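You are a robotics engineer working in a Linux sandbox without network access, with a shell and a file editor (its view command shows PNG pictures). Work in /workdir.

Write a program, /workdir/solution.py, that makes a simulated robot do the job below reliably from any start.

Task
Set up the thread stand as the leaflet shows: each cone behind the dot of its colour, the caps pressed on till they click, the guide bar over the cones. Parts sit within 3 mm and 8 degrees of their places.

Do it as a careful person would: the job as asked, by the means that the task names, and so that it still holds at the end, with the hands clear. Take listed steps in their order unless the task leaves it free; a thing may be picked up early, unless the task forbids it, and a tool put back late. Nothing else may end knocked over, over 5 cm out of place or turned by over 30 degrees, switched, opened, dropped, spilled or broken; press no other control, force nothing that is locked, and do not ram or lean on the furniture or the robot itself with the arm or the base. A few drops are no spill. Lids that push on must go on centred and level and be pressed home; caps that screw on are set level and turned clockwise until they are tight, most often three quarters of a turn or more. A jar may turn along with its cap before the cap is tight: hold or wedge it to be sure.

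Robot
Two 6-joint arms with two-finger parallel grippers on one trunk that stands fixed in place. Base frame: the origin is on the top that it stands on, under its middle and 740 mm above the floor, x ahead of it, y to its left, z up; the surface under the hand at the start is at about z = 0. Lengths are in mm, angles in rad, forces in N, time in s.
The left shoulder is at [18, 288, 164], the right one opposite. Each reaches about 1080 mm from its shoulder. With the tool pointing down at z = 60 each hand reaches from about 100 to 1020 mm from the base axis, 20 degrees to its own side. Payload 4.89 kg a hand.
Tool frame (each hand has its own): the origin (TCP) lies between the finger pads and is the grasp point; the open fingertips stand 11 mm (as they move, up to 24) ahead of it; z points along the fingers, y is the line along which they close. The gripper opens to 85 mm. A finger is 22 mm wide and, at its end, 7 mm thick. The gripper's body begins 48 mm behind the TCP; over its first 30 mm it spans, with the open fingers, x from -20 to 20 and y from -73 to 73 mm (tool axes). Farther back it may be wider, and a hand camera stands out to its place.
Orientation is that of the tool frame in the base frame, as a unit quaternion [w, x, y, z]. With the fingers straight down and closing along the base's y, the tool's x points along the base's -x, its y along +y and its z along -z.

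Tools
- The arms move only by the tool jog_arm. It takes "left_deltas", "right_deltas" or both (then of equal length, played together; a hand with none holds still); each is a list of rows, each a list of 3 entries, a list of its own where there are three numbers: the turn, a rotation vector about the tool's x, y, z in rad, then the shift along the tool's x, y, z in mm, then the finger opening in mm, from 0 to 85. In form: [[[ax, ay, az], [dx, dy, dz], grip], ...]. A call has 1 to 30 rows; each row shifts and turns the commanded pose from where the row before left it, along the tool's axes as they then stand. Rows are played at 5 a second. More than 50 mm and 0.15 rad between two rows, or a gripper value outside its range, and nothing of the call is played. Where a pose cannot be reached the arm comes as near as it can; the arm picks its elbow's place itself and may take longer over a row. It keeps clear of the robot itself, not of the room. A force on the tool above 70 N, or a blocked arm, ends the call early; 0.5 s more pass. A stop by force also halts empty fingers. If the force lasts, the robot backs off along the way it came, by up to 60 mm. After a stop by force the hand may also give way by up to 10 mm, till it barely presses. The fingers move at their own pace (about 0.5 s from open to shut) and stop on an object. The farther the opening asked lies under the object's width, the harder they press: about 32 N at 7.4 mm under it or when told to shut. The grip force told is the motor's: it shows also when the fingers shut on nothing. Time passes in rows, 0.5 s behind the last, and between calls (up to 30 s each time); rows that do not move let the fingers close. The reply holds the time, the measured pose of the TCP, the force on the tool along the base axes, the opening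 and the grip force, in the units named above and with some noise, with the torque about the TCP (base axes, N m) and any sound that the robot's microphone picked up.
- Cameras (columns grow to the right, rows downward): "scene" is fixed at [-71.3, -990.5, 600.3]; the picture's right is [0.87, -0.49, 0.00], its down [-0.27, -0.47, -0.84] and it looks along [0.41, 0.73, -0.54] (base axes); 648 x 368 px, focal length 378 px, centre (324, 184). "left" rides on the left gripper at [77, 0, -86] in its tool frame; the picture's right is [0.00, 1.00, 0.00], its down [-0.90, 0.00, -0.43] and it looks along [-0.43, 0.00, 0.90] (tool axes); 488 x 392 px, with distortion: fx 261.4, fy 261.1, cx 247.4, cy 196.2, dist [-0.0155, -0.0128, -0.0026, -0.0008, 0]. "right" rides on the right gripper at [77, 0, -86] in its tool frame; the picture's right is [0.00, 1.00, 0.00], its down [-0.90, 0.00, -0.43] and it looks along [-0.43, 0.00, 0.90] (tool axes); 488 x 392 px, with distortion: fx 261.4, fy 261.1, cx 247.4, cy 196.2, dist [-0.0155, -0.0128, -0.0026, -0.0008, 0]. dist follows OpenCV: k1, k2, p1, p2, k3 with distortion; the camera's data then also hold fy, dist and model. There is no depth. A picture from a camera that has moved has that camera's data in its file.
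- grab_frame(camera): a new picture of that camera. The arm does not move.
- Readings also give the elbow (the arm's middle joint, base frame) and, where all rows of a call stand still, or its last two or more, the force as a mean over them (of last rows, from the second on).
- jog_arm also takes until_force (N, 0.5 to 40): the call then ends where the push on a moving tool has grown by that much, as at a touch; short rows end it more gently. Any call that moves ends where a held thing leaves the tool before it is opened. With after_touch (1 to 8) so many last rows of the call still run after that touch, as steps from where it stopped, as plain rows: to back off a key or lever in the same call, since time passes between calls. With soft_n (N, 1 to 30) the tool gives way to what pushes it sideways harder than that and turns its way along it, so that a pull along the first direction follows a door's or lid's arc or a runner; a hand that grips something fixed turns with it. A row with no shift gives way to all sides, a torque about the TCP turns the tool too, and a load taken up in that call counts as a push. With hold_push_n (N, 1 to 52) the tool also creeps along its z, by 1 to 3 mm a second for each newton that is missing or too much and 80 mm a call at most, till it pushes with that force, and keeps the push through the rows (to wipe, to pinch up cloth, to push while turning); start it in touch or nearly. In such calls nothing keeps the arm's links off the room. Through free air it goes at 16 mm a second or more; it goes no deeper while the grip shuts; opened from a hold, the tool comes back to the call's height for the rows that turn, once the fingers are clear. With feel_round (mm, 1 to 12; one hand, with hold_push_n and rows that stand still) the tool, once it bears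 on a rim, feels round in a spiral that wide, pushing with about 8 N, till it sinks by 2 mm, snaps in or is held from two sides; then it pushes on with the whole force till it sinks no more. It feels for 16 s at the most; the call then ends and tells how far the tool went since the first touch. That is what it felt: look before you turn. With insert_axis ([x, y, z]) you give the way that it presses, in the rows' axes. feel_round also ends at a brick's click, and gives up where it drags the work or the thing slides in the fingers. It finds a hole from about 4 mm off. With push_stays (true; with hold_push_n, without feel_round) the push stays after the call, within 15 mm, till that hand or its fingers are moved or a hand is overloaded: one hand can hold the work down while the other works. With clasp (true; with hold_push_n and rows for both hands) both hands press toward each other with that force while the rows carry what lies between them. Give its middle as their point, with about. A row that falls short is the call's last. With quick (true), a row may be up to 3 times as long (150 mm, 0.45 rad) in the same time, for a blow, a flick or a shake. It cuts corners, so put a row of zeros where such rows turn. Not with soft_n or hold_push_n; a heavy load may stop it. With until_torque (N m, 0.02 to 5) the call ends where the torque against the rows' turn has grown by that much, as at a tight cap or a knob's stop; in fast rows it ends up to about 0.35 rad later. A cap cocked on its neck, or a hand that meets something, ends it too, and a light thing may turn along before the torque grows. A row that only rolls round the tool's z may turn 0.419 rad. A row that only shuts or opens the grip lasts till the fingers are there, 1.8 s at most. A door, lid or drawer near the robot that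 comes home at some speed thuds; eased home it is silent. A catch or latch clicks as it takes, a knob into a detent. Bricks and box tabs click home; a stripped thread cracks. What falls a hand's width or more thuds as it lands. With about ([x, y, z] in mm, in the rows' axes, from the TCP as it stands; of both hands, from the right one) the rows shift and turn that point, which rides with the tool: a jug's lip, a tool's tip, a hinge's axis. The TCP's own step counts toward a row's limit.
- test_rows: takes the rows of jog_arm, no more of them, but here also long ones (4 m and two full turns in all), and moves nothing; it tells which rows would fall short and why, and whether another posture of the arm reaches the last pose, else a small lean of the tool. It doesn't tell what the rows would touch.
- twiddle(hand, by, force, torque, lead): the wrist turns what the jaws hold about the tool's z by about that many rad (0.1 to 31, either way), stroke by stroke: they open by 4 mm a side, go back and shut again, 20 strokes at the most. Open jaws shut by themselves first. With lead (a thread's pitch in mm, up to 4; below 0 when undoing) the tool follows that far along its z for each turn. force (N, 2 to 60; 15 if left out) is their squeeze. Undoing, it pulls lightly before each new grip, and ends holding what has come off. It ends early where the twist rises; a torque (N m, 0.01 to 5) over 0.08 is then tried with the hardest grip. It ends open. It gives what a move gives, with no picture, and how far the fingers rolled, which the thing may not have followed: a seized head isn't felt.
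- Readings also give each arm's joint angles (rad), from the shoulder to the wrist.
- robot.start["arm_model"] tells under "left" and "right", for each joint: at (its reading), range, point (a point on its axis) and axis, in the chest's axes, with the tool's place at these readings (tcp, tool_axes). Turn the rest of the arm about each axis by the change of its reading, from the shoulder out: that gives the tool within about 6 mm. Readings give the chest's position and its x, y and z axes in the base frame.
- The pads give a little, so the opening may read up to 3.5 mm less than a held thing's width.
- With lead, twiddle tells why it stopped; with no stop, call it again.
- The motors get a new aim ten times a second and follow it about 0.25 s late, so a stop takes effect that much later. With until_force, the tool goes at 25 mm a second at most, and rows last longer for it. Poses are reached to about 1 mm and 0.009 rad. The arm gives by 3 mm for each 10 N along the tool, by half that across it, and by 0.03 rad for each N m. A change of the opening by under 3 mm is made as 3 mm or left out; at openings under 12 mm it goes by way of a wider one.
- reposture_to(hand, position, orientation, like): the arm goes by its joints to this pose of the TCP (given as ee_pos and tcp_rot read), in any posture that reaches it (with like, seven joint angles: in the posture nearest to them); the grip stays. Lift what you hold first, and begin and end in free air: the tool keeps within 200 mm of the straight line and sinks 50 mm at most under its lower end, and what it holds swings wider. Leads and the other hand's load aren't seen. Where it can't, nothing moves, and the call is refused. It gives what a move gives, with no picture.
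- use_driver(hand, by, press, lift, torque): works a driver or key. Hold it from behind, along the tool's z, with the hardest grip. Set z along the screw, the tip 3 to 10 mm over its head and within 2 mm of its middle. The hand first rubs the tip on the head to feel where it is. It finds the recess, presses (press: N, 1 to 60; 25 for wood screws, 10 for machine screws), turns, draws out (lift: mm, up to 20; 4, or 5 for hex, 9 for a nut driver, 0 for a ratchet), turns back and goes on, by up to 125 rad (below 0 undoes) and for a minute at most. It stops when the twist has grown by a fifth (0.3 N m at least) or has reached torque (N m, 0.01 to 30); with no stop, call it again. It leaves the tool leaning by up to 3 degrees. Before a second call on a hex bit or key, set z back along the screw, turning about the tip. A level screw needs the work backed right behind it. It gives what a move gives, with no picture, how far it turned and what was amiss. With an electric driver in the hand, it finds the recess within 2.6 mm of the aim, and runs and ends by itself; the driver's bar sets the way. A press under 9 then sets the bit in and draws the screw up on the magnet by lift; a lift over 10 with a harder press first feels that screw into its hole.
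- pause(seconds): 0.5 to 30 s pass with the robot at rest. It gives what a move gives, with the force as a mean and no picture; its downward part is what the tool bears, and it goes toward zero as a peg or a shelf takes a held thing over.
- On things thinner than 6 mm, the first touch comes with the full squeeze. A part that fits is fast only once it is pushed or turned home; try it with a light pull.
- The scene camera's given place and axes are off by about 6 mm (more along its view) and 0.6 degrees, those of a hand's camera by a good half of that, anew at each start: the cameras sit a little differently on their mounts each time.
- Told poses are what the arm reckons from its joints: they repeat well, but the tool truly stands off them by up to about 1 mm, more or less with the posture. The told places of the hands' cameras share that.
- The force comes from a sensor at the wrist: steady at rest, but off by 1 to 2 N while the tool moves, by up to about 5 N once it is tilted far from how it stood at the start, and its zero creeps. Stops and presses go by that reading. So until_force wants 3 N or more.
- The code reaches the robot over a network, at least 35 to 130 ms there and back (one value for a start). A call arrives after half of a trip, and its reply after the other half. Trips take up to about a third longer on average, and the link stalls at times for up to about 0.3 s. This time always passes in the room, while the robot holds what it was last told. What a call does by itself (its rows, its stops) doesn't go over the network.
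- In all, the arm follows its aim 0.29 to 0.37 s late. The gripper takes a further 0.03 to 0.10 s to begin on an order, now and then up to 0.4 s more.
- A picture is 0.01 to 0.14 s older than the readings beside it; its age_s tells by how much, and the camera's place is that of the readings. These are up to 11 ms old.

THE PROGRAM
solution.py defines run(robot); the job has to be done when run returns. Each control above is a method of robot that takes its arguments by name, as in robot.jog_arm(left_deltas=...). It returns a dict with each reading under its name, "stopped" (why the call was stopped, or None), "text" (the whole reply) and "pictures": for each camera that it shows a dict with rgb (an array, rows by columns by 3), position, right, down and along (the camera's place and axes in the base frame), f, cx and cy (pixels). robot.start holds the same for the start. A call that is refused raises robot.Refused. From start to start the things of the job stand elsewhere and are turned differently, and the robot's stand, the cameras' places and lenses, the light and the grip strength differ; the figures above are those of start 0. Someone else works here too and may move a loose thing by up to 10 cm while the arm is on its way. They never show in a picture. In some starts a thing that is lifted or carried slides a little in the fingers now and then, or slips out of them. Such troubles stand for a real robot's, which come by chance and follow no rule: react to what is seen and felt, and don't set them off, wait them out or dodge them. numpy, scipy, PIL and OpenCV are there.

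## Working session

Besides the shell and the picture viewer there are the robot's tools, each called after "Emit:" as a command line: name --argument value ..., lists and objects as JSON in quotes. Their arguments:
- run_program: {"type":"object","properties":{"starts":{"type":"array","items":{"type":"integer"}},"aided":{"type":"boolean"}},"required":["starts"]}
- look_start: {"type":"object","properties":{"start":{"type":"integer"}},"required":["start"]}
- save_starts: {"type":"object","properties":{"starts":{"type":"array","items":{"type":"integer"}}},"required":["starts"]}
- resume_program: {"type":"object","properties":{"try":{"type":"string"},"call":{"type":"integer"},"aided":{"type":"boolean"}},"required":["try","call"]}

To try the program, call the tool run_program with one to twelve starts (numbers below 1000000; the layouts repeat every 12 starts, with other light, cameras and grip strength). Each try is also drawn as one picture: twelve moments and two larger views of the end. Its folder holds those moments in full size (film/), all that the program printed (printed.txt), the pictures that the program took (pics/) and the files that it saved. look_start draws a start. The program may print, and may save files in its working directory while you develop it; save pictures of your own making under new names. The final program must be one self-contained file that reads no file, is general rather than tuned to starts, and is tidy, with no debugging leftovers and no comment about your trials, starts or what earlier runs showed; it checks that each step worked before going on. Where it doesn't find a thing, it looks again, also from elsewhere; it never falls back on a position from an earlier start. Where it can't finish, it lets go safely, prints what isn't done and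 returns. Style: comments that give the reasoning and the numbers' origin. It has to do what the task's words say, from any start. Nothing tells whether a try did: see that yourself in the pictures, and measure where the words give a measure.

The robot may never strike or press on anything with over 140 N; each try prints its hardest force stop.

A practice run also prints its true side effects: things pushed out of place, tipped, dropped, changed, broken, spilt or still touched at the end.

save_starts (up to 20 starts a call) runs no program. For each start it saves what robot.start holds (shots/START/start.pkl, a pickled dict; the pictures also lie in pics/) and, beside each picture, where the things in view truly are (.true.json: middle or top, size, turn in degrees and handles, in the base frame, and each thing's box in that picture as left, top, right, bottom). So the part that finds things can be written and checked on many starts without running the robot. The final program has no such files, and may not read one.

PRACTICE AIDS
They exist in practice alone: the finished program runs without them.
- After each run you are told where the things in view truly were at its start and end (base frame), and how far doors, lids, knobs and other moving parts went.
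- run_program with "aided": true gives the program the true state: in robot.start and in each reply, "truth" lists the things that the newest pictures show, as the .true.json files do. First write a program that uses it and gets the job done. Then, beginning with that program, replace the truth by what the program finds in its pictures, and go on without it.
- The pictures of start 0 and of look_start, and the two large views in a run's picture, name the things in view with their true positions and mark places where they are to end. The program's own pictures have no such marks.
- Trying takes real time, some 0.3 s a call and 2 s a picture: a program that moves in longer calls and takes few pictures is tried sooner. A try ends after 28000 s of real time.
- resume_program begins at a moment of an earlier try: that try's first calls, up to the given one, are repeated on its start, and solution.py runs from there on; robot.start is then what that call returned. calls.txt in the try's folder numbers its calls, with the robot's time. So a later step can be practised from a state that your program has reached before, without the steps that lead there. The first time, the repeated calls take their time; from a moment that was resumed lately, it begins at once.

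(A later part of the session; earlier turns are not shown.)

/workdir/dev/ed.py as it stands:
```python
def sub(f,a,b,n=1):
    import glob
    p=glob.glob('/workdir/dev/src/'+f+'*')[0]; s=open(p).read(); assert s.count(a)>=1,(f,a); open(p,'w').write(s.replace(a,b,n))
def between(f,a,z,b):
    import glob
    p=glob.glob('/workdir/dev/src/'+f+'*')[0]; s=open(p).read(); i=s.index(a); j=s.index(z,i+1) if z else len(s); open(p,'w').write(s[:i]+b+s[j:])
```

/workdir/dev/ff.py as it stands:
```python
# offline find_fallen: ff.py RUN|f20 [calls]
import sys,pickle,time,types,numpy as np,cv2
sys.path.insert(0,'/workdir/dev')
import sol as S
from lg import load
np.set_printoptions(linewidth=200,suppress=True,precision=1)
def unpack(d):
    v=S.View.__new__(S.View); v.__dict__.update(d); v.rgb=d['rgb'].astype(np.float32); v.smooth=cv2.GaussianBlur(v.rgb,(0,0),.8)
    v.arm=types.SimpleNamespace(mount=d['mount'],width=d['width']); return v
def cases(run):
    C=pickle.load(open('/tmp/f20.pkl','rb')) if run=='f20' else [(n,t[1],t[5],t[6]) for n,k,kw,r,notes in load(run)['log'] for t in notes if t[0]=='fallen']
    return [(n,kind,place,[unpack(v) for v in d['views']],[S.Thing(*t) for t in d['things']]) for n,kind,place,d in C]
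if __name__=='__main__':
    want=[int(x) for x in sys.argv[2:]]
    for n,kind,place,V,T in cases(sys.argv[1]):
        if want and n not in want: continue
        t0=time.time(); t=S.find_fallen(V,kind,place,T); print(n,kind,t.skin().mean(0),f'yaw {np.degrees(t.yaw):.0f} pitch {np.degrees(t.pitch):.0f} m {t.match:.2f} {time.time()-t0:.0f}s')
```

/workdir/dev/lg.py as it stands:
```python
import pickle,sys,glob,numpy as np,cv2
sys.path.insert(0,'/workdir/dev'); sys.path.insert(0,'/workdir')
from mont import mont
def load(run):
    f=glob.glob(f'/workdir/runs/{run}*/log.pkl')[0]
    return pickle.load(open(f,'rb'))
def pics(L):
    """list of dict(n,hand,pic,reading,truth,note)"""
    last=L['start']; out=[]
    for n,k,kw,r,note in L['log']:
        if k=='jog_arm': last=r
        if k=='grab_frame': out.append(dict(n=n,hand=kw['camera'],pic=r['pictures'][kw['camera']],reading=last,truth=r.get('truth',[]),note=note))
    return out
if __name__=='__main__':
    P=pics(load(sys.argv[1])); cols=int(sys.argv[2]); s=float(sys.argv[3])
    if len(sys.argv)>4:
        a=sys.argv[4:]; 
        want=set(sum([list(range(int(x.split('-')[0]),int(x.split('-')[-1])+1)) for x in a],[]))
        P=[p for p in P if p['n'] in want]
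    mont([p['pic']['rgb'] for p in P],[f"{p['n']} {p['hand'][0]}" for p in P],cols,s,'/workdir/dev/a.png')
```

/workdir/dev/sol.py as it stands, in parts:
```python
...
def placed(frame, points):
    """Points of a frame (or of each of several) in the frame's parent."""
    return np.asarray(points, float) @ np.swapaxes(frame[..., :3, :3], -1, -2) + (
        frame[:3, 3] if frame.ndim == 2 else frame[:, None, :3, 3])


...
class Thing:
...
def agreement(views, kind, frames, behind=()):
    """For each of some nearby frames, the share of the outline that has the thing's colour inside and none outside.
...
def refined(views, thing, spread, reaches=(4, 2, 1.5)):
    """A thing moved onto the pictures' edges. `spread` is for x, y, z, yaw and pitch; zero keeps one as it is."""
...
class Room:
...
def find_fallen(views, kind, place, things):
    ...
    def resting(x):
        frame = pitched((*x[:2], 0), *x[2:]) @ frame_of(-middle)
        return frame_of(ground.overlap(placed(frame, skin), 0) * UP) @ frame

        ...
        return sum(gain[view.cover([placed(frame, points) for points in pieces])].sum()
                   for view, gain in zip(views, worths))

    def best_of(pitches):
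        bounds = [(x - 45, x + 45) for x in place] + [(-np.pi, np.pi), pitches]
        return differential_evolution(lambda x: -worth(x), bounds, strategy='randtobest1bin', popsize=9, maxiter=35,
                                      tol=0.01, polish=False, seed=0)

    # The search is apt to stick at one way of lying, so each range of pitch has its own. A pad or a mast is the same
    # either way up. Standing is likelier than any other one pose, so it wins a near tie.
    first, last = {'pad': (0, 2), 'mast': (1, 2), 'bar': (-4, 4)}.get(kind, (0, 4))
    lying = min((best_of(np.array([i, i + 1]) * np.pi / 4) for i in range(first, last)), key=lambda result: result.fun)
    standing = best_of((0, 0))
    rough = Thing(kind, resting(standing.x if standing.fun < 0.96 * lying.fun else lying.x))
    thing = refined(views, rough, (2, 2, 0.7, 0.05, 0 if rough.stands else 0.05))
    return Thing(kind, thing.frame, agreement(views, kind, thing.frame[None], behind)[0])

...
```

View /workdir/dev/a.png

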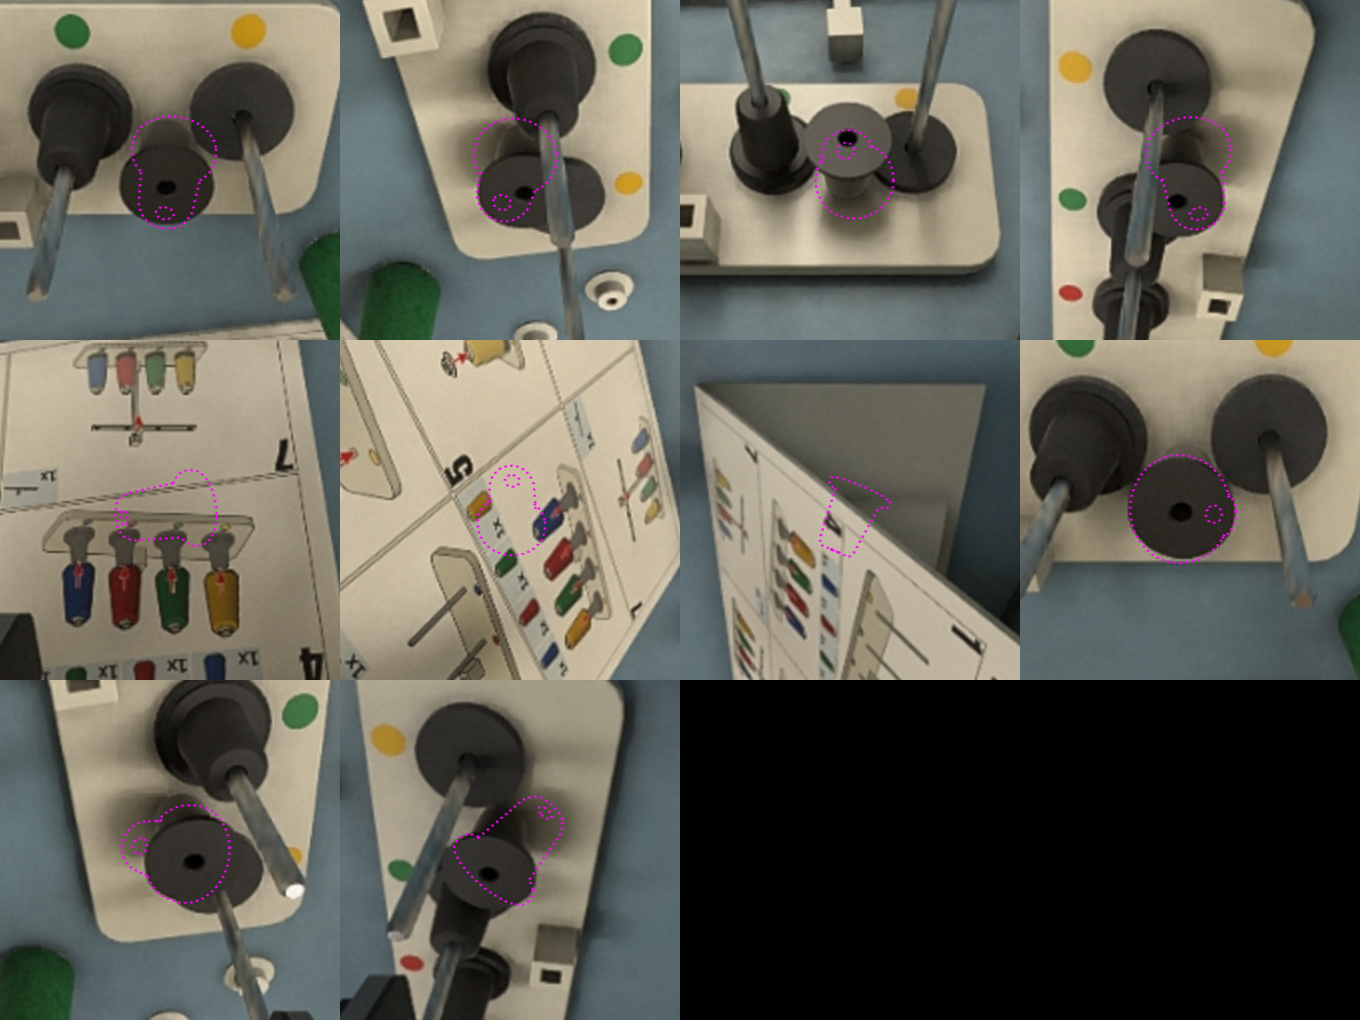

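```bash
cd /workdir/dev; python3 - <<'E'
from ed import *
between('55','    # The search is apt',None,'''    # The search is apt to stick at one way of lying, so each range of pitch (in eighths of a turn) has its own; a pad
    # or a mast is the same either way up. Shadows may pass for a part's colour, so the edges choose among the results.
    first, last = {'pad': (0, 2), 'mast': (1, 2), 'bar': (-4, 4)}.get(kind, (0, 4))
    ranges = [(i, i + 1) for i in range(first, last)] + [(i, i) for i in (0, 2 if kind == 'mast' else 4) if first <= i <= last]
    found = []
    for low, high in ranges:
        result = best_of((low * np.pi / 4, high * np.pi / 4))
        thing = refined(views, Thing(kind, resting(result.x)), (2, 2, 0.7, 0.05, 0.05 * (low < high)))
        if DEBUG: print('    ', low, high, f'{result.fun:.0f} pitch {np.degrees(thing.pitch):.0f} share {thing.match:.2f} agr {agreement(views, kind, thing.frame[None], behind)[0]:.2f}', placed(thing.frame, middle))
        found.append(Thing(kind, thing.frame, np.sqrt(thing.match * agreement(views, kind, thing.frame[None], behind)[0])))
    return max(found, key=lambda thing: thing.match)


DEBUG = False
''')
s=open('ff.py').read().replace("    want=[int","    S.DEBUG='-v' in sys.argv; sys.argv=[a for a in sys.argv if a!='-v']\n    want=[int"); open('ff.py','w').write(s)
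E
cd ..; dev/build.sh; cd dev; python3 ff.py 023_start44 671 728 1075 1135 73 -v; python3 ff.py 022_start44 79 181 -v
```

```text
     0 1 -3782 pitch 18 share 0.30 agr 0.47 [ 297.9 -239.9   30. ]
     1 2 -3749 pitch 87 share 0.40 agr 0.48 [ 292.  -239.5   24.2]
     2 3 -4729 pitch 128 share 0.78 agr 0.81 [ 292.3 -239.7   23.6]
     3 4 -4449 pitch 129 share 0.76 agr 0.80 [ 292.3 -239.8   24.1]
     0 0 -3530 pitch -0 share 0.33 agr 0.35 [ 301.1 -241.6   41.8]
     4 4 -2543 pitch 180 share 0.21 agr 0.19 [ 303.4 -242.2   22.8]
73 holder [ 297.7 -240.    27.9] yaw 177 pitch 128 m 0.79 7s
     0 1 -3725 pitch 11 share 0.20 agr 0.61 [395.1  -9.7  48.2]
     1 2 -3162 pitch 85 share 0.22 agr 0.33 [386.8  -5.2  42.9]
     2 3 -3254 pitch 135 share 0.25 agr 0.36 [398.9  -4.8  42.9]
     3 4 -3374 pitch 152 share 0.28 agr 0.53 [393.2  -8.   43.5]
     0 0 -3550 pitch -0 share 0.23 agr 0.38 [395.9 -12.3  50.6]
     4 4 -3096 pitch 180 share 0.63 agr 0.60 [387.7 -11.4  42.1]
671 holder [387.7 -11.4  49. ] yaw 23 pitch 180 m 0.61 6s
     0 1 -3700 pitch 10 share 0.22 agr 0.61 [395.4  -9.   47.9]
     1 2 -3157 pitch 90 share 0.29 agr 0.32 [388.7  -8.8  41.1]
     2 3 -3320 pitch 136 share 0.26 agr 0.30 [397.8  -5.9  42.7]
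     3 4 -3390 pitch 142 share 0.32 agr 0.45 [397.3  -4.9  44. ]
     0 0 -3562 pitch -0 share 0.20 agr 0.41 [395.2  -9.9  50.6]
     4 4 -3101 pitch 180 share 0.64 agr 0.58 [387.8 -11.4  42.1]
728 holder [387.8 -11.4  49. ] yaw -169 pitch 180 m 0.61 5s
     0 1 -91 pitch 44 share 0.20 agr 0.53 [663.2 112.5  32.9]
     1 2 -113 pitch 59 share 0.19 agr 0.63 [665.5 116.9  32. ]
     2 3 -99 pitch 104 share 0.21 agr 0.43 [663.7 121.9  17.6]
     3 4 -63 pitch 159 share 0.22 agr 0.65 [662.1 126.2  26.1]
     0 0 -45 pitch -0 share 0.22 agr 0.24 [671.1 109.9  23.3]
     4 4 -43 pitch 180 share 0.23 agr 0.46 [679.  118.2  23.4]
1075 holder [664.5 126.8  32.6] yaw -165 pitch 159 m 0.38 8s
     0 1 -2937 pitch 1 share 0.26 agr 0.35 [396.6 -11.4  51.3]
     1 2 -2623 pitch 48 share 0.24 agr 0.29 [400.3  -4.7  50.2]
     2 3 -3069 pitch 134 share 0.28 agr 0.37 [396.3  -4.6  42. ]
     3 4 -3095 pitch 144 share 0.27 agr 0.47 [399.2  -5.6  42.8]
     0 0 -2932 pitch -0 share 0.24 agr 0.35 [397.  -11.3  50.3]
     4 4 -1772 pitch 180 share 0.17 agr 0.13 [398.3 -12.6  41. ]
1135 holder [396.   -7.9  48.5] yaw 36 pitch 144 m 0.36 5s
     0 1 -762 pitch 4 share 0.87 agr 0.90 [ 254.7 -306.5    9.9]
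     1 2 -576 pitch 45 share 0.41 agr 0.41 [ 252.8 -301.3   17.7]
     2 3 -684 pitch 113 share 0.55 agr 0.72 [ 254.3 -303.5   14.3]
     3 4 -574 pitch 137 share 0.37 agr 0.54 [ 256.6 -298.7   11.9]
     0 0 -717 pitch -0 share 0.90 agr 0.88 [ 254.7 -306.9    8.6]
     4 4 -479 pitch 180 share 0.46 agr 0.52 [ 253.5 -301.1    6.9]
79 cap [ 254.7 -306.9    6.5] yaw -55 pitch -0 m 0.89 4s
     0 1 -3601 pitch 6 share 0.33 agr 0.39 [ 353.9 -108.8   51.5]
     1 2 -3390 pitch 94 share 0.24 agr 0.25 [ 351.8 -103.5   39.1]
     2 3 -4476 pitch 106 share 0.74 agr 0.74 [ 343.7 -108.1   36.7]
     3 4 -3601 pitch 132 share 0.34 agr 0.43 [ 342.9 -111.1   43.5]
     0 0 -3594 pitch -0 share 0.25 agr 0.28 [ 353.9 -110.    50.7]
     4 4 -2214 pitch 180 share 0.25 agr 0.11 [ 357.8 -101.    41.4]
181 holder [ 349.7 -105.2   38.5] yaw -155 pitch 106 m 0.74 7s
```

```bash
cd /workdir; ls; ls dev dev/src; wc -l dev/src/*.py; cat dev/build.sh
```

```text
dev
pics
runs
shots
solution.py
start0
dev:
a.png
b.png
ba1.py
build.sh
c.png
c1.py
col.py
col2.py
dbg.py
dims.py
e1.py
e2.py
e3.py
e4.py
e5.py
e6.py
e7.py
e8.py
e9.py
ed.py
ev.py
ff.py
fv.py
geo.py
gp.py
lg.py
lib0.py
lib1.py
m2.py
meas.py
mont.py
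off.py
old.py
res.py
scenes.png
sh.py
sol.py
src
src_v1
st.py
t1.py
t10.py
t2.py
t3.py
t4.py
t5.py
t6.py
t7.py
t8.py
t9.py
tr.py
tt.py
x1.py
x2.py
xd.py
xr.py
xs.py

dev/src:
00_head.py
05_things.py
10_arm.py
20_view.py
30_find.py
40_measure.py
50_room.py
55_fallen.py
60_job.py
   44 dev/src/00_head.py
  110 dev/src/05_things.py
  200 dev/src/10_arm.py
  161 dev/src/20_view.py
  105 dev/src/30_find.py
  136 dev/src/40_measure.py
   59 dev/src/50_room.py
   61 dev/src/55_fallen.py
  592 dev/src/60_job.py
 1468 total
#!/bin/bash
# build.sh [final|extra files...]
cd /workdir
if [ "$1" = final ]; then cat dev/src/*.py > solution.py; else cat dev/src/*.py "$@" dev/dbg.py > solution.py; fi
cat dev/src/*.py > dev/sol.py
```

```bash
cd /workdir/dev/src; cat 00_head.py 05_things.py 10_arm.py
```

```text
"""Sets up the thread stand in the leaflet's order: felt pads, cone holders, cones, caps, mast, guide bar.

The hand cameras survey the table and are calibrated on the stand's four dots. Each part is then looked at
from close by, taken with a grip that clears its neighbours, measured in the fingers and lowered under a force
guard. Lengths are in mm, angles in rad, forces in N. Sizes of parts and of the hand were measured in pictures
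of the hand cameras; those of the arm come from its joint model.
"""
import itertools
from collections import Counter
from dataclasses import dataclass

import cv2
import numpy as np
from scipy.optimize import differential_evolution, least_squares
from scipy.spatial.transform import Rotation

UP = np.array([0.0, 0.0, 1.0])
DOWN = np.diag([-1.0, 1.0, -1.0])      # tool axes with the fingers down and the camera on the robot's side


class Trouble(Exception):
    """A step did not go as it should; the message says what was seen or felt."""


def turn(vector):
    return Rotation.from_rotvec(vector).as_matrix()


def turn_vector(matrix):
    return Rotation.from_matrix(matrix).as_rotvec()


def wrap(angle, period=2 * np.pi):
    return (angle + period / 2) % period - period / 2


def unit(vector):
    return vector / np.linalg.norm(vector, axis=-1, keepdims=True)


def box_corners(x, y, z):
    return np.array(list(itertools.product(x, y, z)), float)


# ---------------------------------------------------------------------------------------------------------------
# The things of the job. Each is a few convex pieces, which serve both to find it and to keep clear of it.
# ---------------------------------------------------------------------------------------------------------------

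TABLE, GREY, WHITE, WOOD, RED, GREEN, BLUE, YELLOW, METAL, HIDDEN = range(10)
THREADS = {RED: 'red', GREEN: 'green', BLUE: 'blue', YELLOW: 'yellow'}

# The stand's frame: origin on the table midway between the dots, x from the dots to the pins, y along the row.
ROW = np.array([-127.5, -42.5, 42.5, 127.5])
PLATE_TOP, DOT_Z, DOT_RADIUS = 18.0, 18.6, 8.0
PIN_X, PIN_TOP = 43.0, 149.0
SOCKET_X, SOCKET_TOP = 98.0, 52.0
MAST_LENGTH, MAST_IN_BLOCK = 210.0, 6.0        # the mast's foot stands 6 over the table while it is in its block
BLOCK_TOP, CAP_HEIGHT = 36.0, 16.0
EYE_X, EYE_Z = -55.0, 9.7                      # the bar's eyes, from the foot of its hub


def circle(radius, z, middle=(0, 0), count=40):
    angle = np.arange(count) * 2 * np.pi / count
    return np.c_[middle[0] + radius * np.cos(angle), middle[1] + radius * np.sin(angle), np.full(count, z)]


def drum(*rings, middle=(0, 0)):
    return np.vstack([circle(radius, z, middle) for radius, z in rings])


def cone_pieces(colour):
    return [(colour, drum((28, 7), (21, 93), (19.7, 95.5))), (WHITE, drum((11, 95.5), (11, 105)))]


PIECES = {
    'pad': [(GREY, drum((27, 0), (27, 9)))],
    'holder': [(GREY, drum((23, 0), (23, 4))), (GREY, drum((17.2, 4), (13.5, 42.5), (11.4, 47)))],
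    'cap': [(WHITE, drum((18, 2), (18, 3))), (WHITE, drum((11, 3), (11, 15), (10.3, CAP_HEIGHT)))],
    'block': [(WOOD, box_corners((-34.3, 34.3), (-34.3, 34.3), (0, BLOCK_TOP)))],
    'mast': [(METAL, box_corners((-6, 6), (-6, 6), (0, MAST_LENGTH)))],
    'bar': [(WHITE, box_corners((-12, 12), (-12, 12), (0, 26))), (WHITE, box_corners((-47, -12), (-6, 6), (0, 10))),
            (WHITE, box_corners((-63, -47), (-142, 142), (0, 10)))],
    'stand': [(WHITE, np.vstack([drum((20, 0), (20, PLATE_TOP), middle=(x, y)) for x in (7, 95) for y in (-158, 158)])),
              (WHITE, box_corners((SOCKET_X - 13, SOCKET_X + 13), (-13, 13), (PLATE_TOP, SOCKET_TOP)))]
             + [(METAL, drum((4, PLATE_TOP), (4, PIN_TOP), middle=(PIN_X, y))) for y in ROW],
    # The leaflet leans back from its foot; in eight strips its slope shows in the map of heights.
    'leaflet': [(WHITE, np.array([[x * 135, y, x * 265] for x in (i / 8, (i + 1) / 8) for y in (-210, 210)]))
                for i in range(8)] + [(METAL, box_corners((135, 195), (-210, 210), (0, 265)))],
    **{name: cone_pieces(colour) for colour, name in THREADS.items()},
}

# Rims on top of a part: they show even against a background of the part's own colour.
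RIMS = {
    'pad': [circle(4.6, 9)],
    'holder': [circle(4.4, 47)],
    'cap': [circle(4.2, CAP_HEIGHT), circle(10.3, CAP_HEIGHT)],
    'mast': [box_corners((-6, 6), (-6, 6), (MAST_LENGTH,))],
    'bar': [circle(6.5, EYE_Z, (EYE_X, y)) for y in ROW],
    **{name: [circle(8.3, 105), circle(11, 105)] for name in THREADS.values()},
}


def frame_of(point, matrix=np.eye(3)):
    frame = np.eye(4)
    frame[:3, :3], frame[:3, 3] = matrix, point
    return frame


def upright(point, yaw=0.0):
    return frame_of(point, turn(yaw * UP))


def pitched(point, yaw, pitch):
    """A frame whose y axis is level: any way in which a round part, or the mast on a face, can lie."""
    return frame_of(point, turn(yaw * UP) @ turn((0, pitch, 0)))


def placed(frame, points):
    """Points of a frame (or of each of several) in the frame's parent."""
    return np.asarray(points, float) @ np.swapaxes(frame[..., :3, :3], -1, -2) + (
        frame[:3, 3] if frame.ndim == 2 else frame[:, None, :3, 3])


@dataclass(eq=False)
class Thing:
    kind: str
    frame: np.ndarray                  # origin in the middle of its underside, z up when it stands as it should
    match: float = 1.0                 # how much of its outline the pictures bear out

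    @property
    def point(self):
        return self.frame[:3, 3]

    @property
    def yaw(self):
        return np.arctan2(-self.frame[0, 1], self.frame[1, 1])

    @property
    def pitch(self):
        return np.arctan2(-self.frame[2, 0], self.frame[2, 2])

    @property
    def stands(self):
        return abs(self.pitch) < 0.15

    def pieces(self):
        return [placed(self.frame, points) for _, points in PIECES[self.kind]]

    def skin(self):
        """Points on its corners and along its edges."""
        return np.vstack([np.linspace(piece, np.roll(piece, k, 0), 200 // len(piece) + 1).reshape(-1, 3)
                          for piece in self.pieces() for k in (1, 2, 4)])


# ---------------------------------------------------------------------------------------------------------------
# The robot. A pose is (x, y, z, yaw, tilt): the fingers always close along a level line, yaw turns the tool about
# the vertical, and tilt leans it so that its camera comes over the fingers.
# ---------------------------------------------------------------------------------------------------------------

ARM_FOOT = (60.0, 420.0)               # x and |y| of an arm's first axis
SHOULDER_Z, UPPER_ARM, FOREARM = 164.0, 425.0, 392.0
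SHOULDER_ASIDE, WRIST_ASIDE = 138.0, 134.0     # from the arm's plane, toward the robot's middle
WRIST_LINK, WRIST_TO_TCP = 100.0, 242.0
ROW_SHIFT, ROW_TURN = 45.0, 0.135      # a tenth under jog_arm's limits
POST = [(np.array([0.0, 0, 0]), np.array([0.0, 0, 40]), 52), (np.array([55.0, 0, 85]), np.array([-90.0, 0, 85]), 38),
        (np.array([10.0, 0, 100]), np.array([-250.0, 0, 700]), 35)]       # the camera post between the arms


def capsule_points(start, end, spacing=25):
    return np.linspace(start, end, 2 + int(np.linalg.norm(end - start) / spacing))


def pose(point, yaw=0.0, tilt=0.0):
    return np.array([*point, yaw, tilt], float)


def raised(q, height):
    return q + [0, 0, height, 0, 0]


def axes(q):
    return turn(q[3] * UP) @ turn([0, q[4], 0]) @ DOWN


def fingertip(opening):
    """How far the fingertips stand ahead of the TCP; the linkage draws them back as it opens."""
    return np.interp(opening, [12, 24, 40, 54, 70, 85], [24.5, 24.2, 22.5, 20.3, 16.3, 11.1])


def hand_pieces(opening):
    """The hand as convex pieces in the tool frame: each is two cross-sections of four corners."""
    half, tip = opening / 2, fingertip(opening)

    def section(width, y0, y1, z):
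        return box_corners((-width, width), (y0, y1), (z,))

    finger = [section(11, half, half + 7.5, tip), section(11, half, half + 14, tip - 33),
              section(19, half + 3, half + 31, tip - 43), section(20, 8, 73, -72), section(20, 8, 70, -95)]
    pieces = [np.array([a, b]) * [1, side, 1] for a, b in zip(finger, finger[1:]) for side in (1, -1)]
    for x, y, z in (((-20, 20), 45, (-48, -100)),       # palm
                    ((-58, -20), 19, (-83, -120)),      # plug box
                    ((60, 97), 17, (-84, -118))):       # camera
        pieces.append(np.array([box_corners(x, (-y, y), (level,)) for level in z]))
    return pieces


def hand_points(opening):
    """Points all over the hand, at most 8 mm apart, so that not even a pin can pass between them."""
    points = []
    for piece in hand_pieces(opening):
        c = piece.reshape(2, 2, 2, 3)
        weights = []
        for axis in range(3):
            length = np.linalg.norm(np.diff(c, axis=axis), axis=-1).max()
            t = np.linspace(0, 1, int(length / 8) + 2)
            weights.append(np.c_[1 - t, t])
        grid = np.einsum('ai,bj,ck,ijkd->abcd', *weights, c)
        skin = np.ones(grid.shape[:3], bool)
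        skin[1:-1, 1:-1, 1:-1] = False
        points.append(grid[skin])
    return np.vstack(points)


class Arm:
    """One arm with its camera. jog_arm adds its rows to the pose last commanded, so that pose is tracked here."""

    def __init__(self, robot, hand):
        self.robot, self.hand = robot, hand
        self.side = 1 if hand == 'left' else -1
        self.foot = np.array([ARM_FOOT[0], self.side * ARM_FOOT[1], 0.0])
        self.reply = robot.start
        self.point, self.axes = self.measured()
        self.opening = float(np.clip(self.width, 0, 85))
        self.clicks = 0                # how many the microphone has told during this arm's moves
        self.load = self.hold = None   # the thing in the fingers, in the tool frame, and how it is gripped
        self.mount = np.zeros(6)       # shift and turn of the camera from its told place, in its own axes
        self.table_tint, self.table_light = None, 4.7      # how this camera shows the table; learnt from its pictures

    @property
    def width(self):
        return self.reply[self.hand + '_width']

    @property
    def q(self):
        """The commanded pose, with the yaw counted so that the last joint stays within half a turn of its middle."""
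        yaw = np.arctan2(-self.axes[0, 1], self.axes[1, 1])
        tilt = np.arctan2(self.axes[2, 0], -self.axes[2, 2])
        return self.unwound(pose(self.point, yaw, tilt))

    def measured(self):
        w, x, y, z = self.reply[self.hand + '_tcp_rot']
        return np.array(self.reply[self.hand + '_ee_pos'], float), Rotation.from_quat([x, y, z, w]).as_matrix()

    def wrist(self, q):
        """Distance and bearing of the wrist from the arm's foot, and the bearing of the arm's plane."""
        offset = q[:3] - WRIST_TO_TCP * axes(q)[:, 2] - self.foot
        distance, bearing = np.hypot(*offset[:2]), np.arctan2(offset[1], offset[0])
        return distance, bearing, bearing + self.side * np.arcsin(min(1.0, WRIST_ASIDE / distance))

    def unwound(self, q):
        plane = self.wrist(q)[2]
        return pose(q[:3], plane + wrap(q[3] - plane), q[4])

    def links(self, q):
        """The arm at a pose, elbow up, as capsules (end, end, radius); None if it is out of reach."""
        plane = self.wrist(q)[2]
        out = np.array([np.cos(plane), np.sin(plane), 0])
        inward = self.side * np.cross(out, UP)
        along = axes(q)[:, 2]
        wrist = q[:3] - WRIST_TO_TCP * along
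        joint = wrist - WRIST_LINK * unit(self.side * np.cross(inward, along))
        shoulder = self.foot + SHOULDER_Z * UP
        reach, rise = (joint - shoulder) @ out, joint[2] - SHOULDER_Z
        span = np.hypot(reach, rise)
        if not 125 < span < UPPER_ARM + FOREARM - 10:
            return None
        angle = np.arctan2(rise, reach) + np.arccos((span ** 2 + UPPER_ARM ** 2 - FOREARM ** 2) / (2 * span * UPPER_ARM))
        elbow = shoulder + UPPER_ARM * (np.cos(angle) * out + np.sin(angle) * UP)
        aside = SHOULDER_ASIDE * inward
        return [(self.foot, shoulder, 76), (shoulder, shoulder + 1.15 * aside, 62), (shoulder + aside, elbow + aside, 55),
                (elbow, elbow + 1.1 * aside, 58), (elbow, joint - WRIST_ASIDE * inward, 42),
                (joint - (WRIST_ASIDE + 15) * inward, joint, 42), (joint, wrist, 42),
                (wrist - 20 * along, q[:3] - 125 * along, 42)]

    def sweep(self, start, goal):
        """Poses from start to goal that swing the wrist round the arm's foot, so it never cuts across the arm."""
        (r0, b0, _), (r1, b1, _) = self.wrist(start), self.wrist(goal)
        count = 1 + int(max(np.hypot(r1 - r0, max(r0, r1) * (b1 - b0)) / 40, np.linalg.norm((goal - start)[3:]) / 0.13))
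        path = []
        for t in np.linspace(0, 1, count + 1):
            q = start + t * (goal - start)
            r, b = r0 + t * (r1 - r0), b0 + t * (b1 - b0)
            q[:2] = self.foot[:2] + r * np.array([np.cos(b), np.sin(b)]) + WRIST_TO_TCP * axes(q)[:2, 2]
            path.append(q)
        return path

    def rows(self, path):
        """One row for each pose of a path."""
        point, frame, rows = self.point, self.axes, []
        for q in path:
            rows.append([turn_vector(frame.T @ axes(q)).tolist(), (frame.T @ (q[:3] - point)).tolist(), self.opening])
            point, frame = q[:3], axes(q)
        return {self.hand + '_deltas': rows}

    def can_follow(self, path):
        """Asks the robot whether the path is in reach and clear of the robot itself."""
        keep = np.unique(np.linspace(len(path) - 1, 0, 30).round().astype(int))
        try:
            return 'fall short' not in self.robot.test_rows(**self.rows([path[i] for i in keep]))['text']
        except self.robot.Refused:
            return False

    def follow(self, path, step=ROW_SHIFT, guard=None):
        """Moves through the poses. Returns True if a touch of `guard` newtons ended the move."""
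        todo, last = [], self.q
        for q in path:
            change = np.r_[q[:3] - last[:3], wrap(q[3:] - last[3:])]
            count = 1 + int(max(np.linalg.norm(change[:3]) / step, np.linalg.norm(change[3:]) / ROW_TURN))
            todo += list(np.linspace(last, last + change, count + 1)[1:])
            last = todo[-1]
        while todo:
            batch, todo = todo[:30], todo[30:]
            self.reply = self.robot.jog_arm(**self.rows(batch), **({'until_force': guard} if guard else {}))
            self.point, self.axes = self.measured()
            self.clicks += 'snap' in self.reply['text']
            stopped = self.reply['stopped'] or ''
            if 'left the tool' in stopped:
                # That is also told when one finger loses its light touch of a pad, so the grip itself is asked.
                if self.load and not self.holds():
                    raise Trouble(f'the {self.load.kind} slipped out of the fingers')
                todo = batch[1 + np.argmin([np.linalg.norm(q[:3] - self.point) for q in batch]):] + todo
            elif guard and 'force' in stopped:
                return True
            elif stopped or np.linalg.norm(self.point - batch[-1][:3]) > 6:
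                raise Trouble(stopped or f'the {self.hand} arm fell short of its aim')
            else:
                # The arm rests within about 1 mm and 0.009 rad of its aim, on either side: leaning a little toward
                # each reading keeps the tracked pose from drifting.
                self.point = 0.75 * batch[-1][:3] + 0.25 * self.point
                self.axes = axes(batch[-1]) @ turn(0.25 * turn_vector(axes(batch[-1]).T @ self.axes))
        return False

    def grip(self, opening):
        """Three still rows let the fingers settle. Returns the opening that they came to."""
        self.opening = float(opening)
        self.reply = self.robot.jog_arm(**{self.hand + '_deltas': [[[0, 0, 0], [0, 0, 0], self.opening]] * 3})
        return self.width

    def holds(self):
        """Whether something is between the fingers. Empty, they show under 0.4 N unless they are shut."""
        for _ in range(2):
            if self.grip(self.opening) > 5 and self.reply[self.hand + '_gripper_force'] > 1:
                return True
        return False
```

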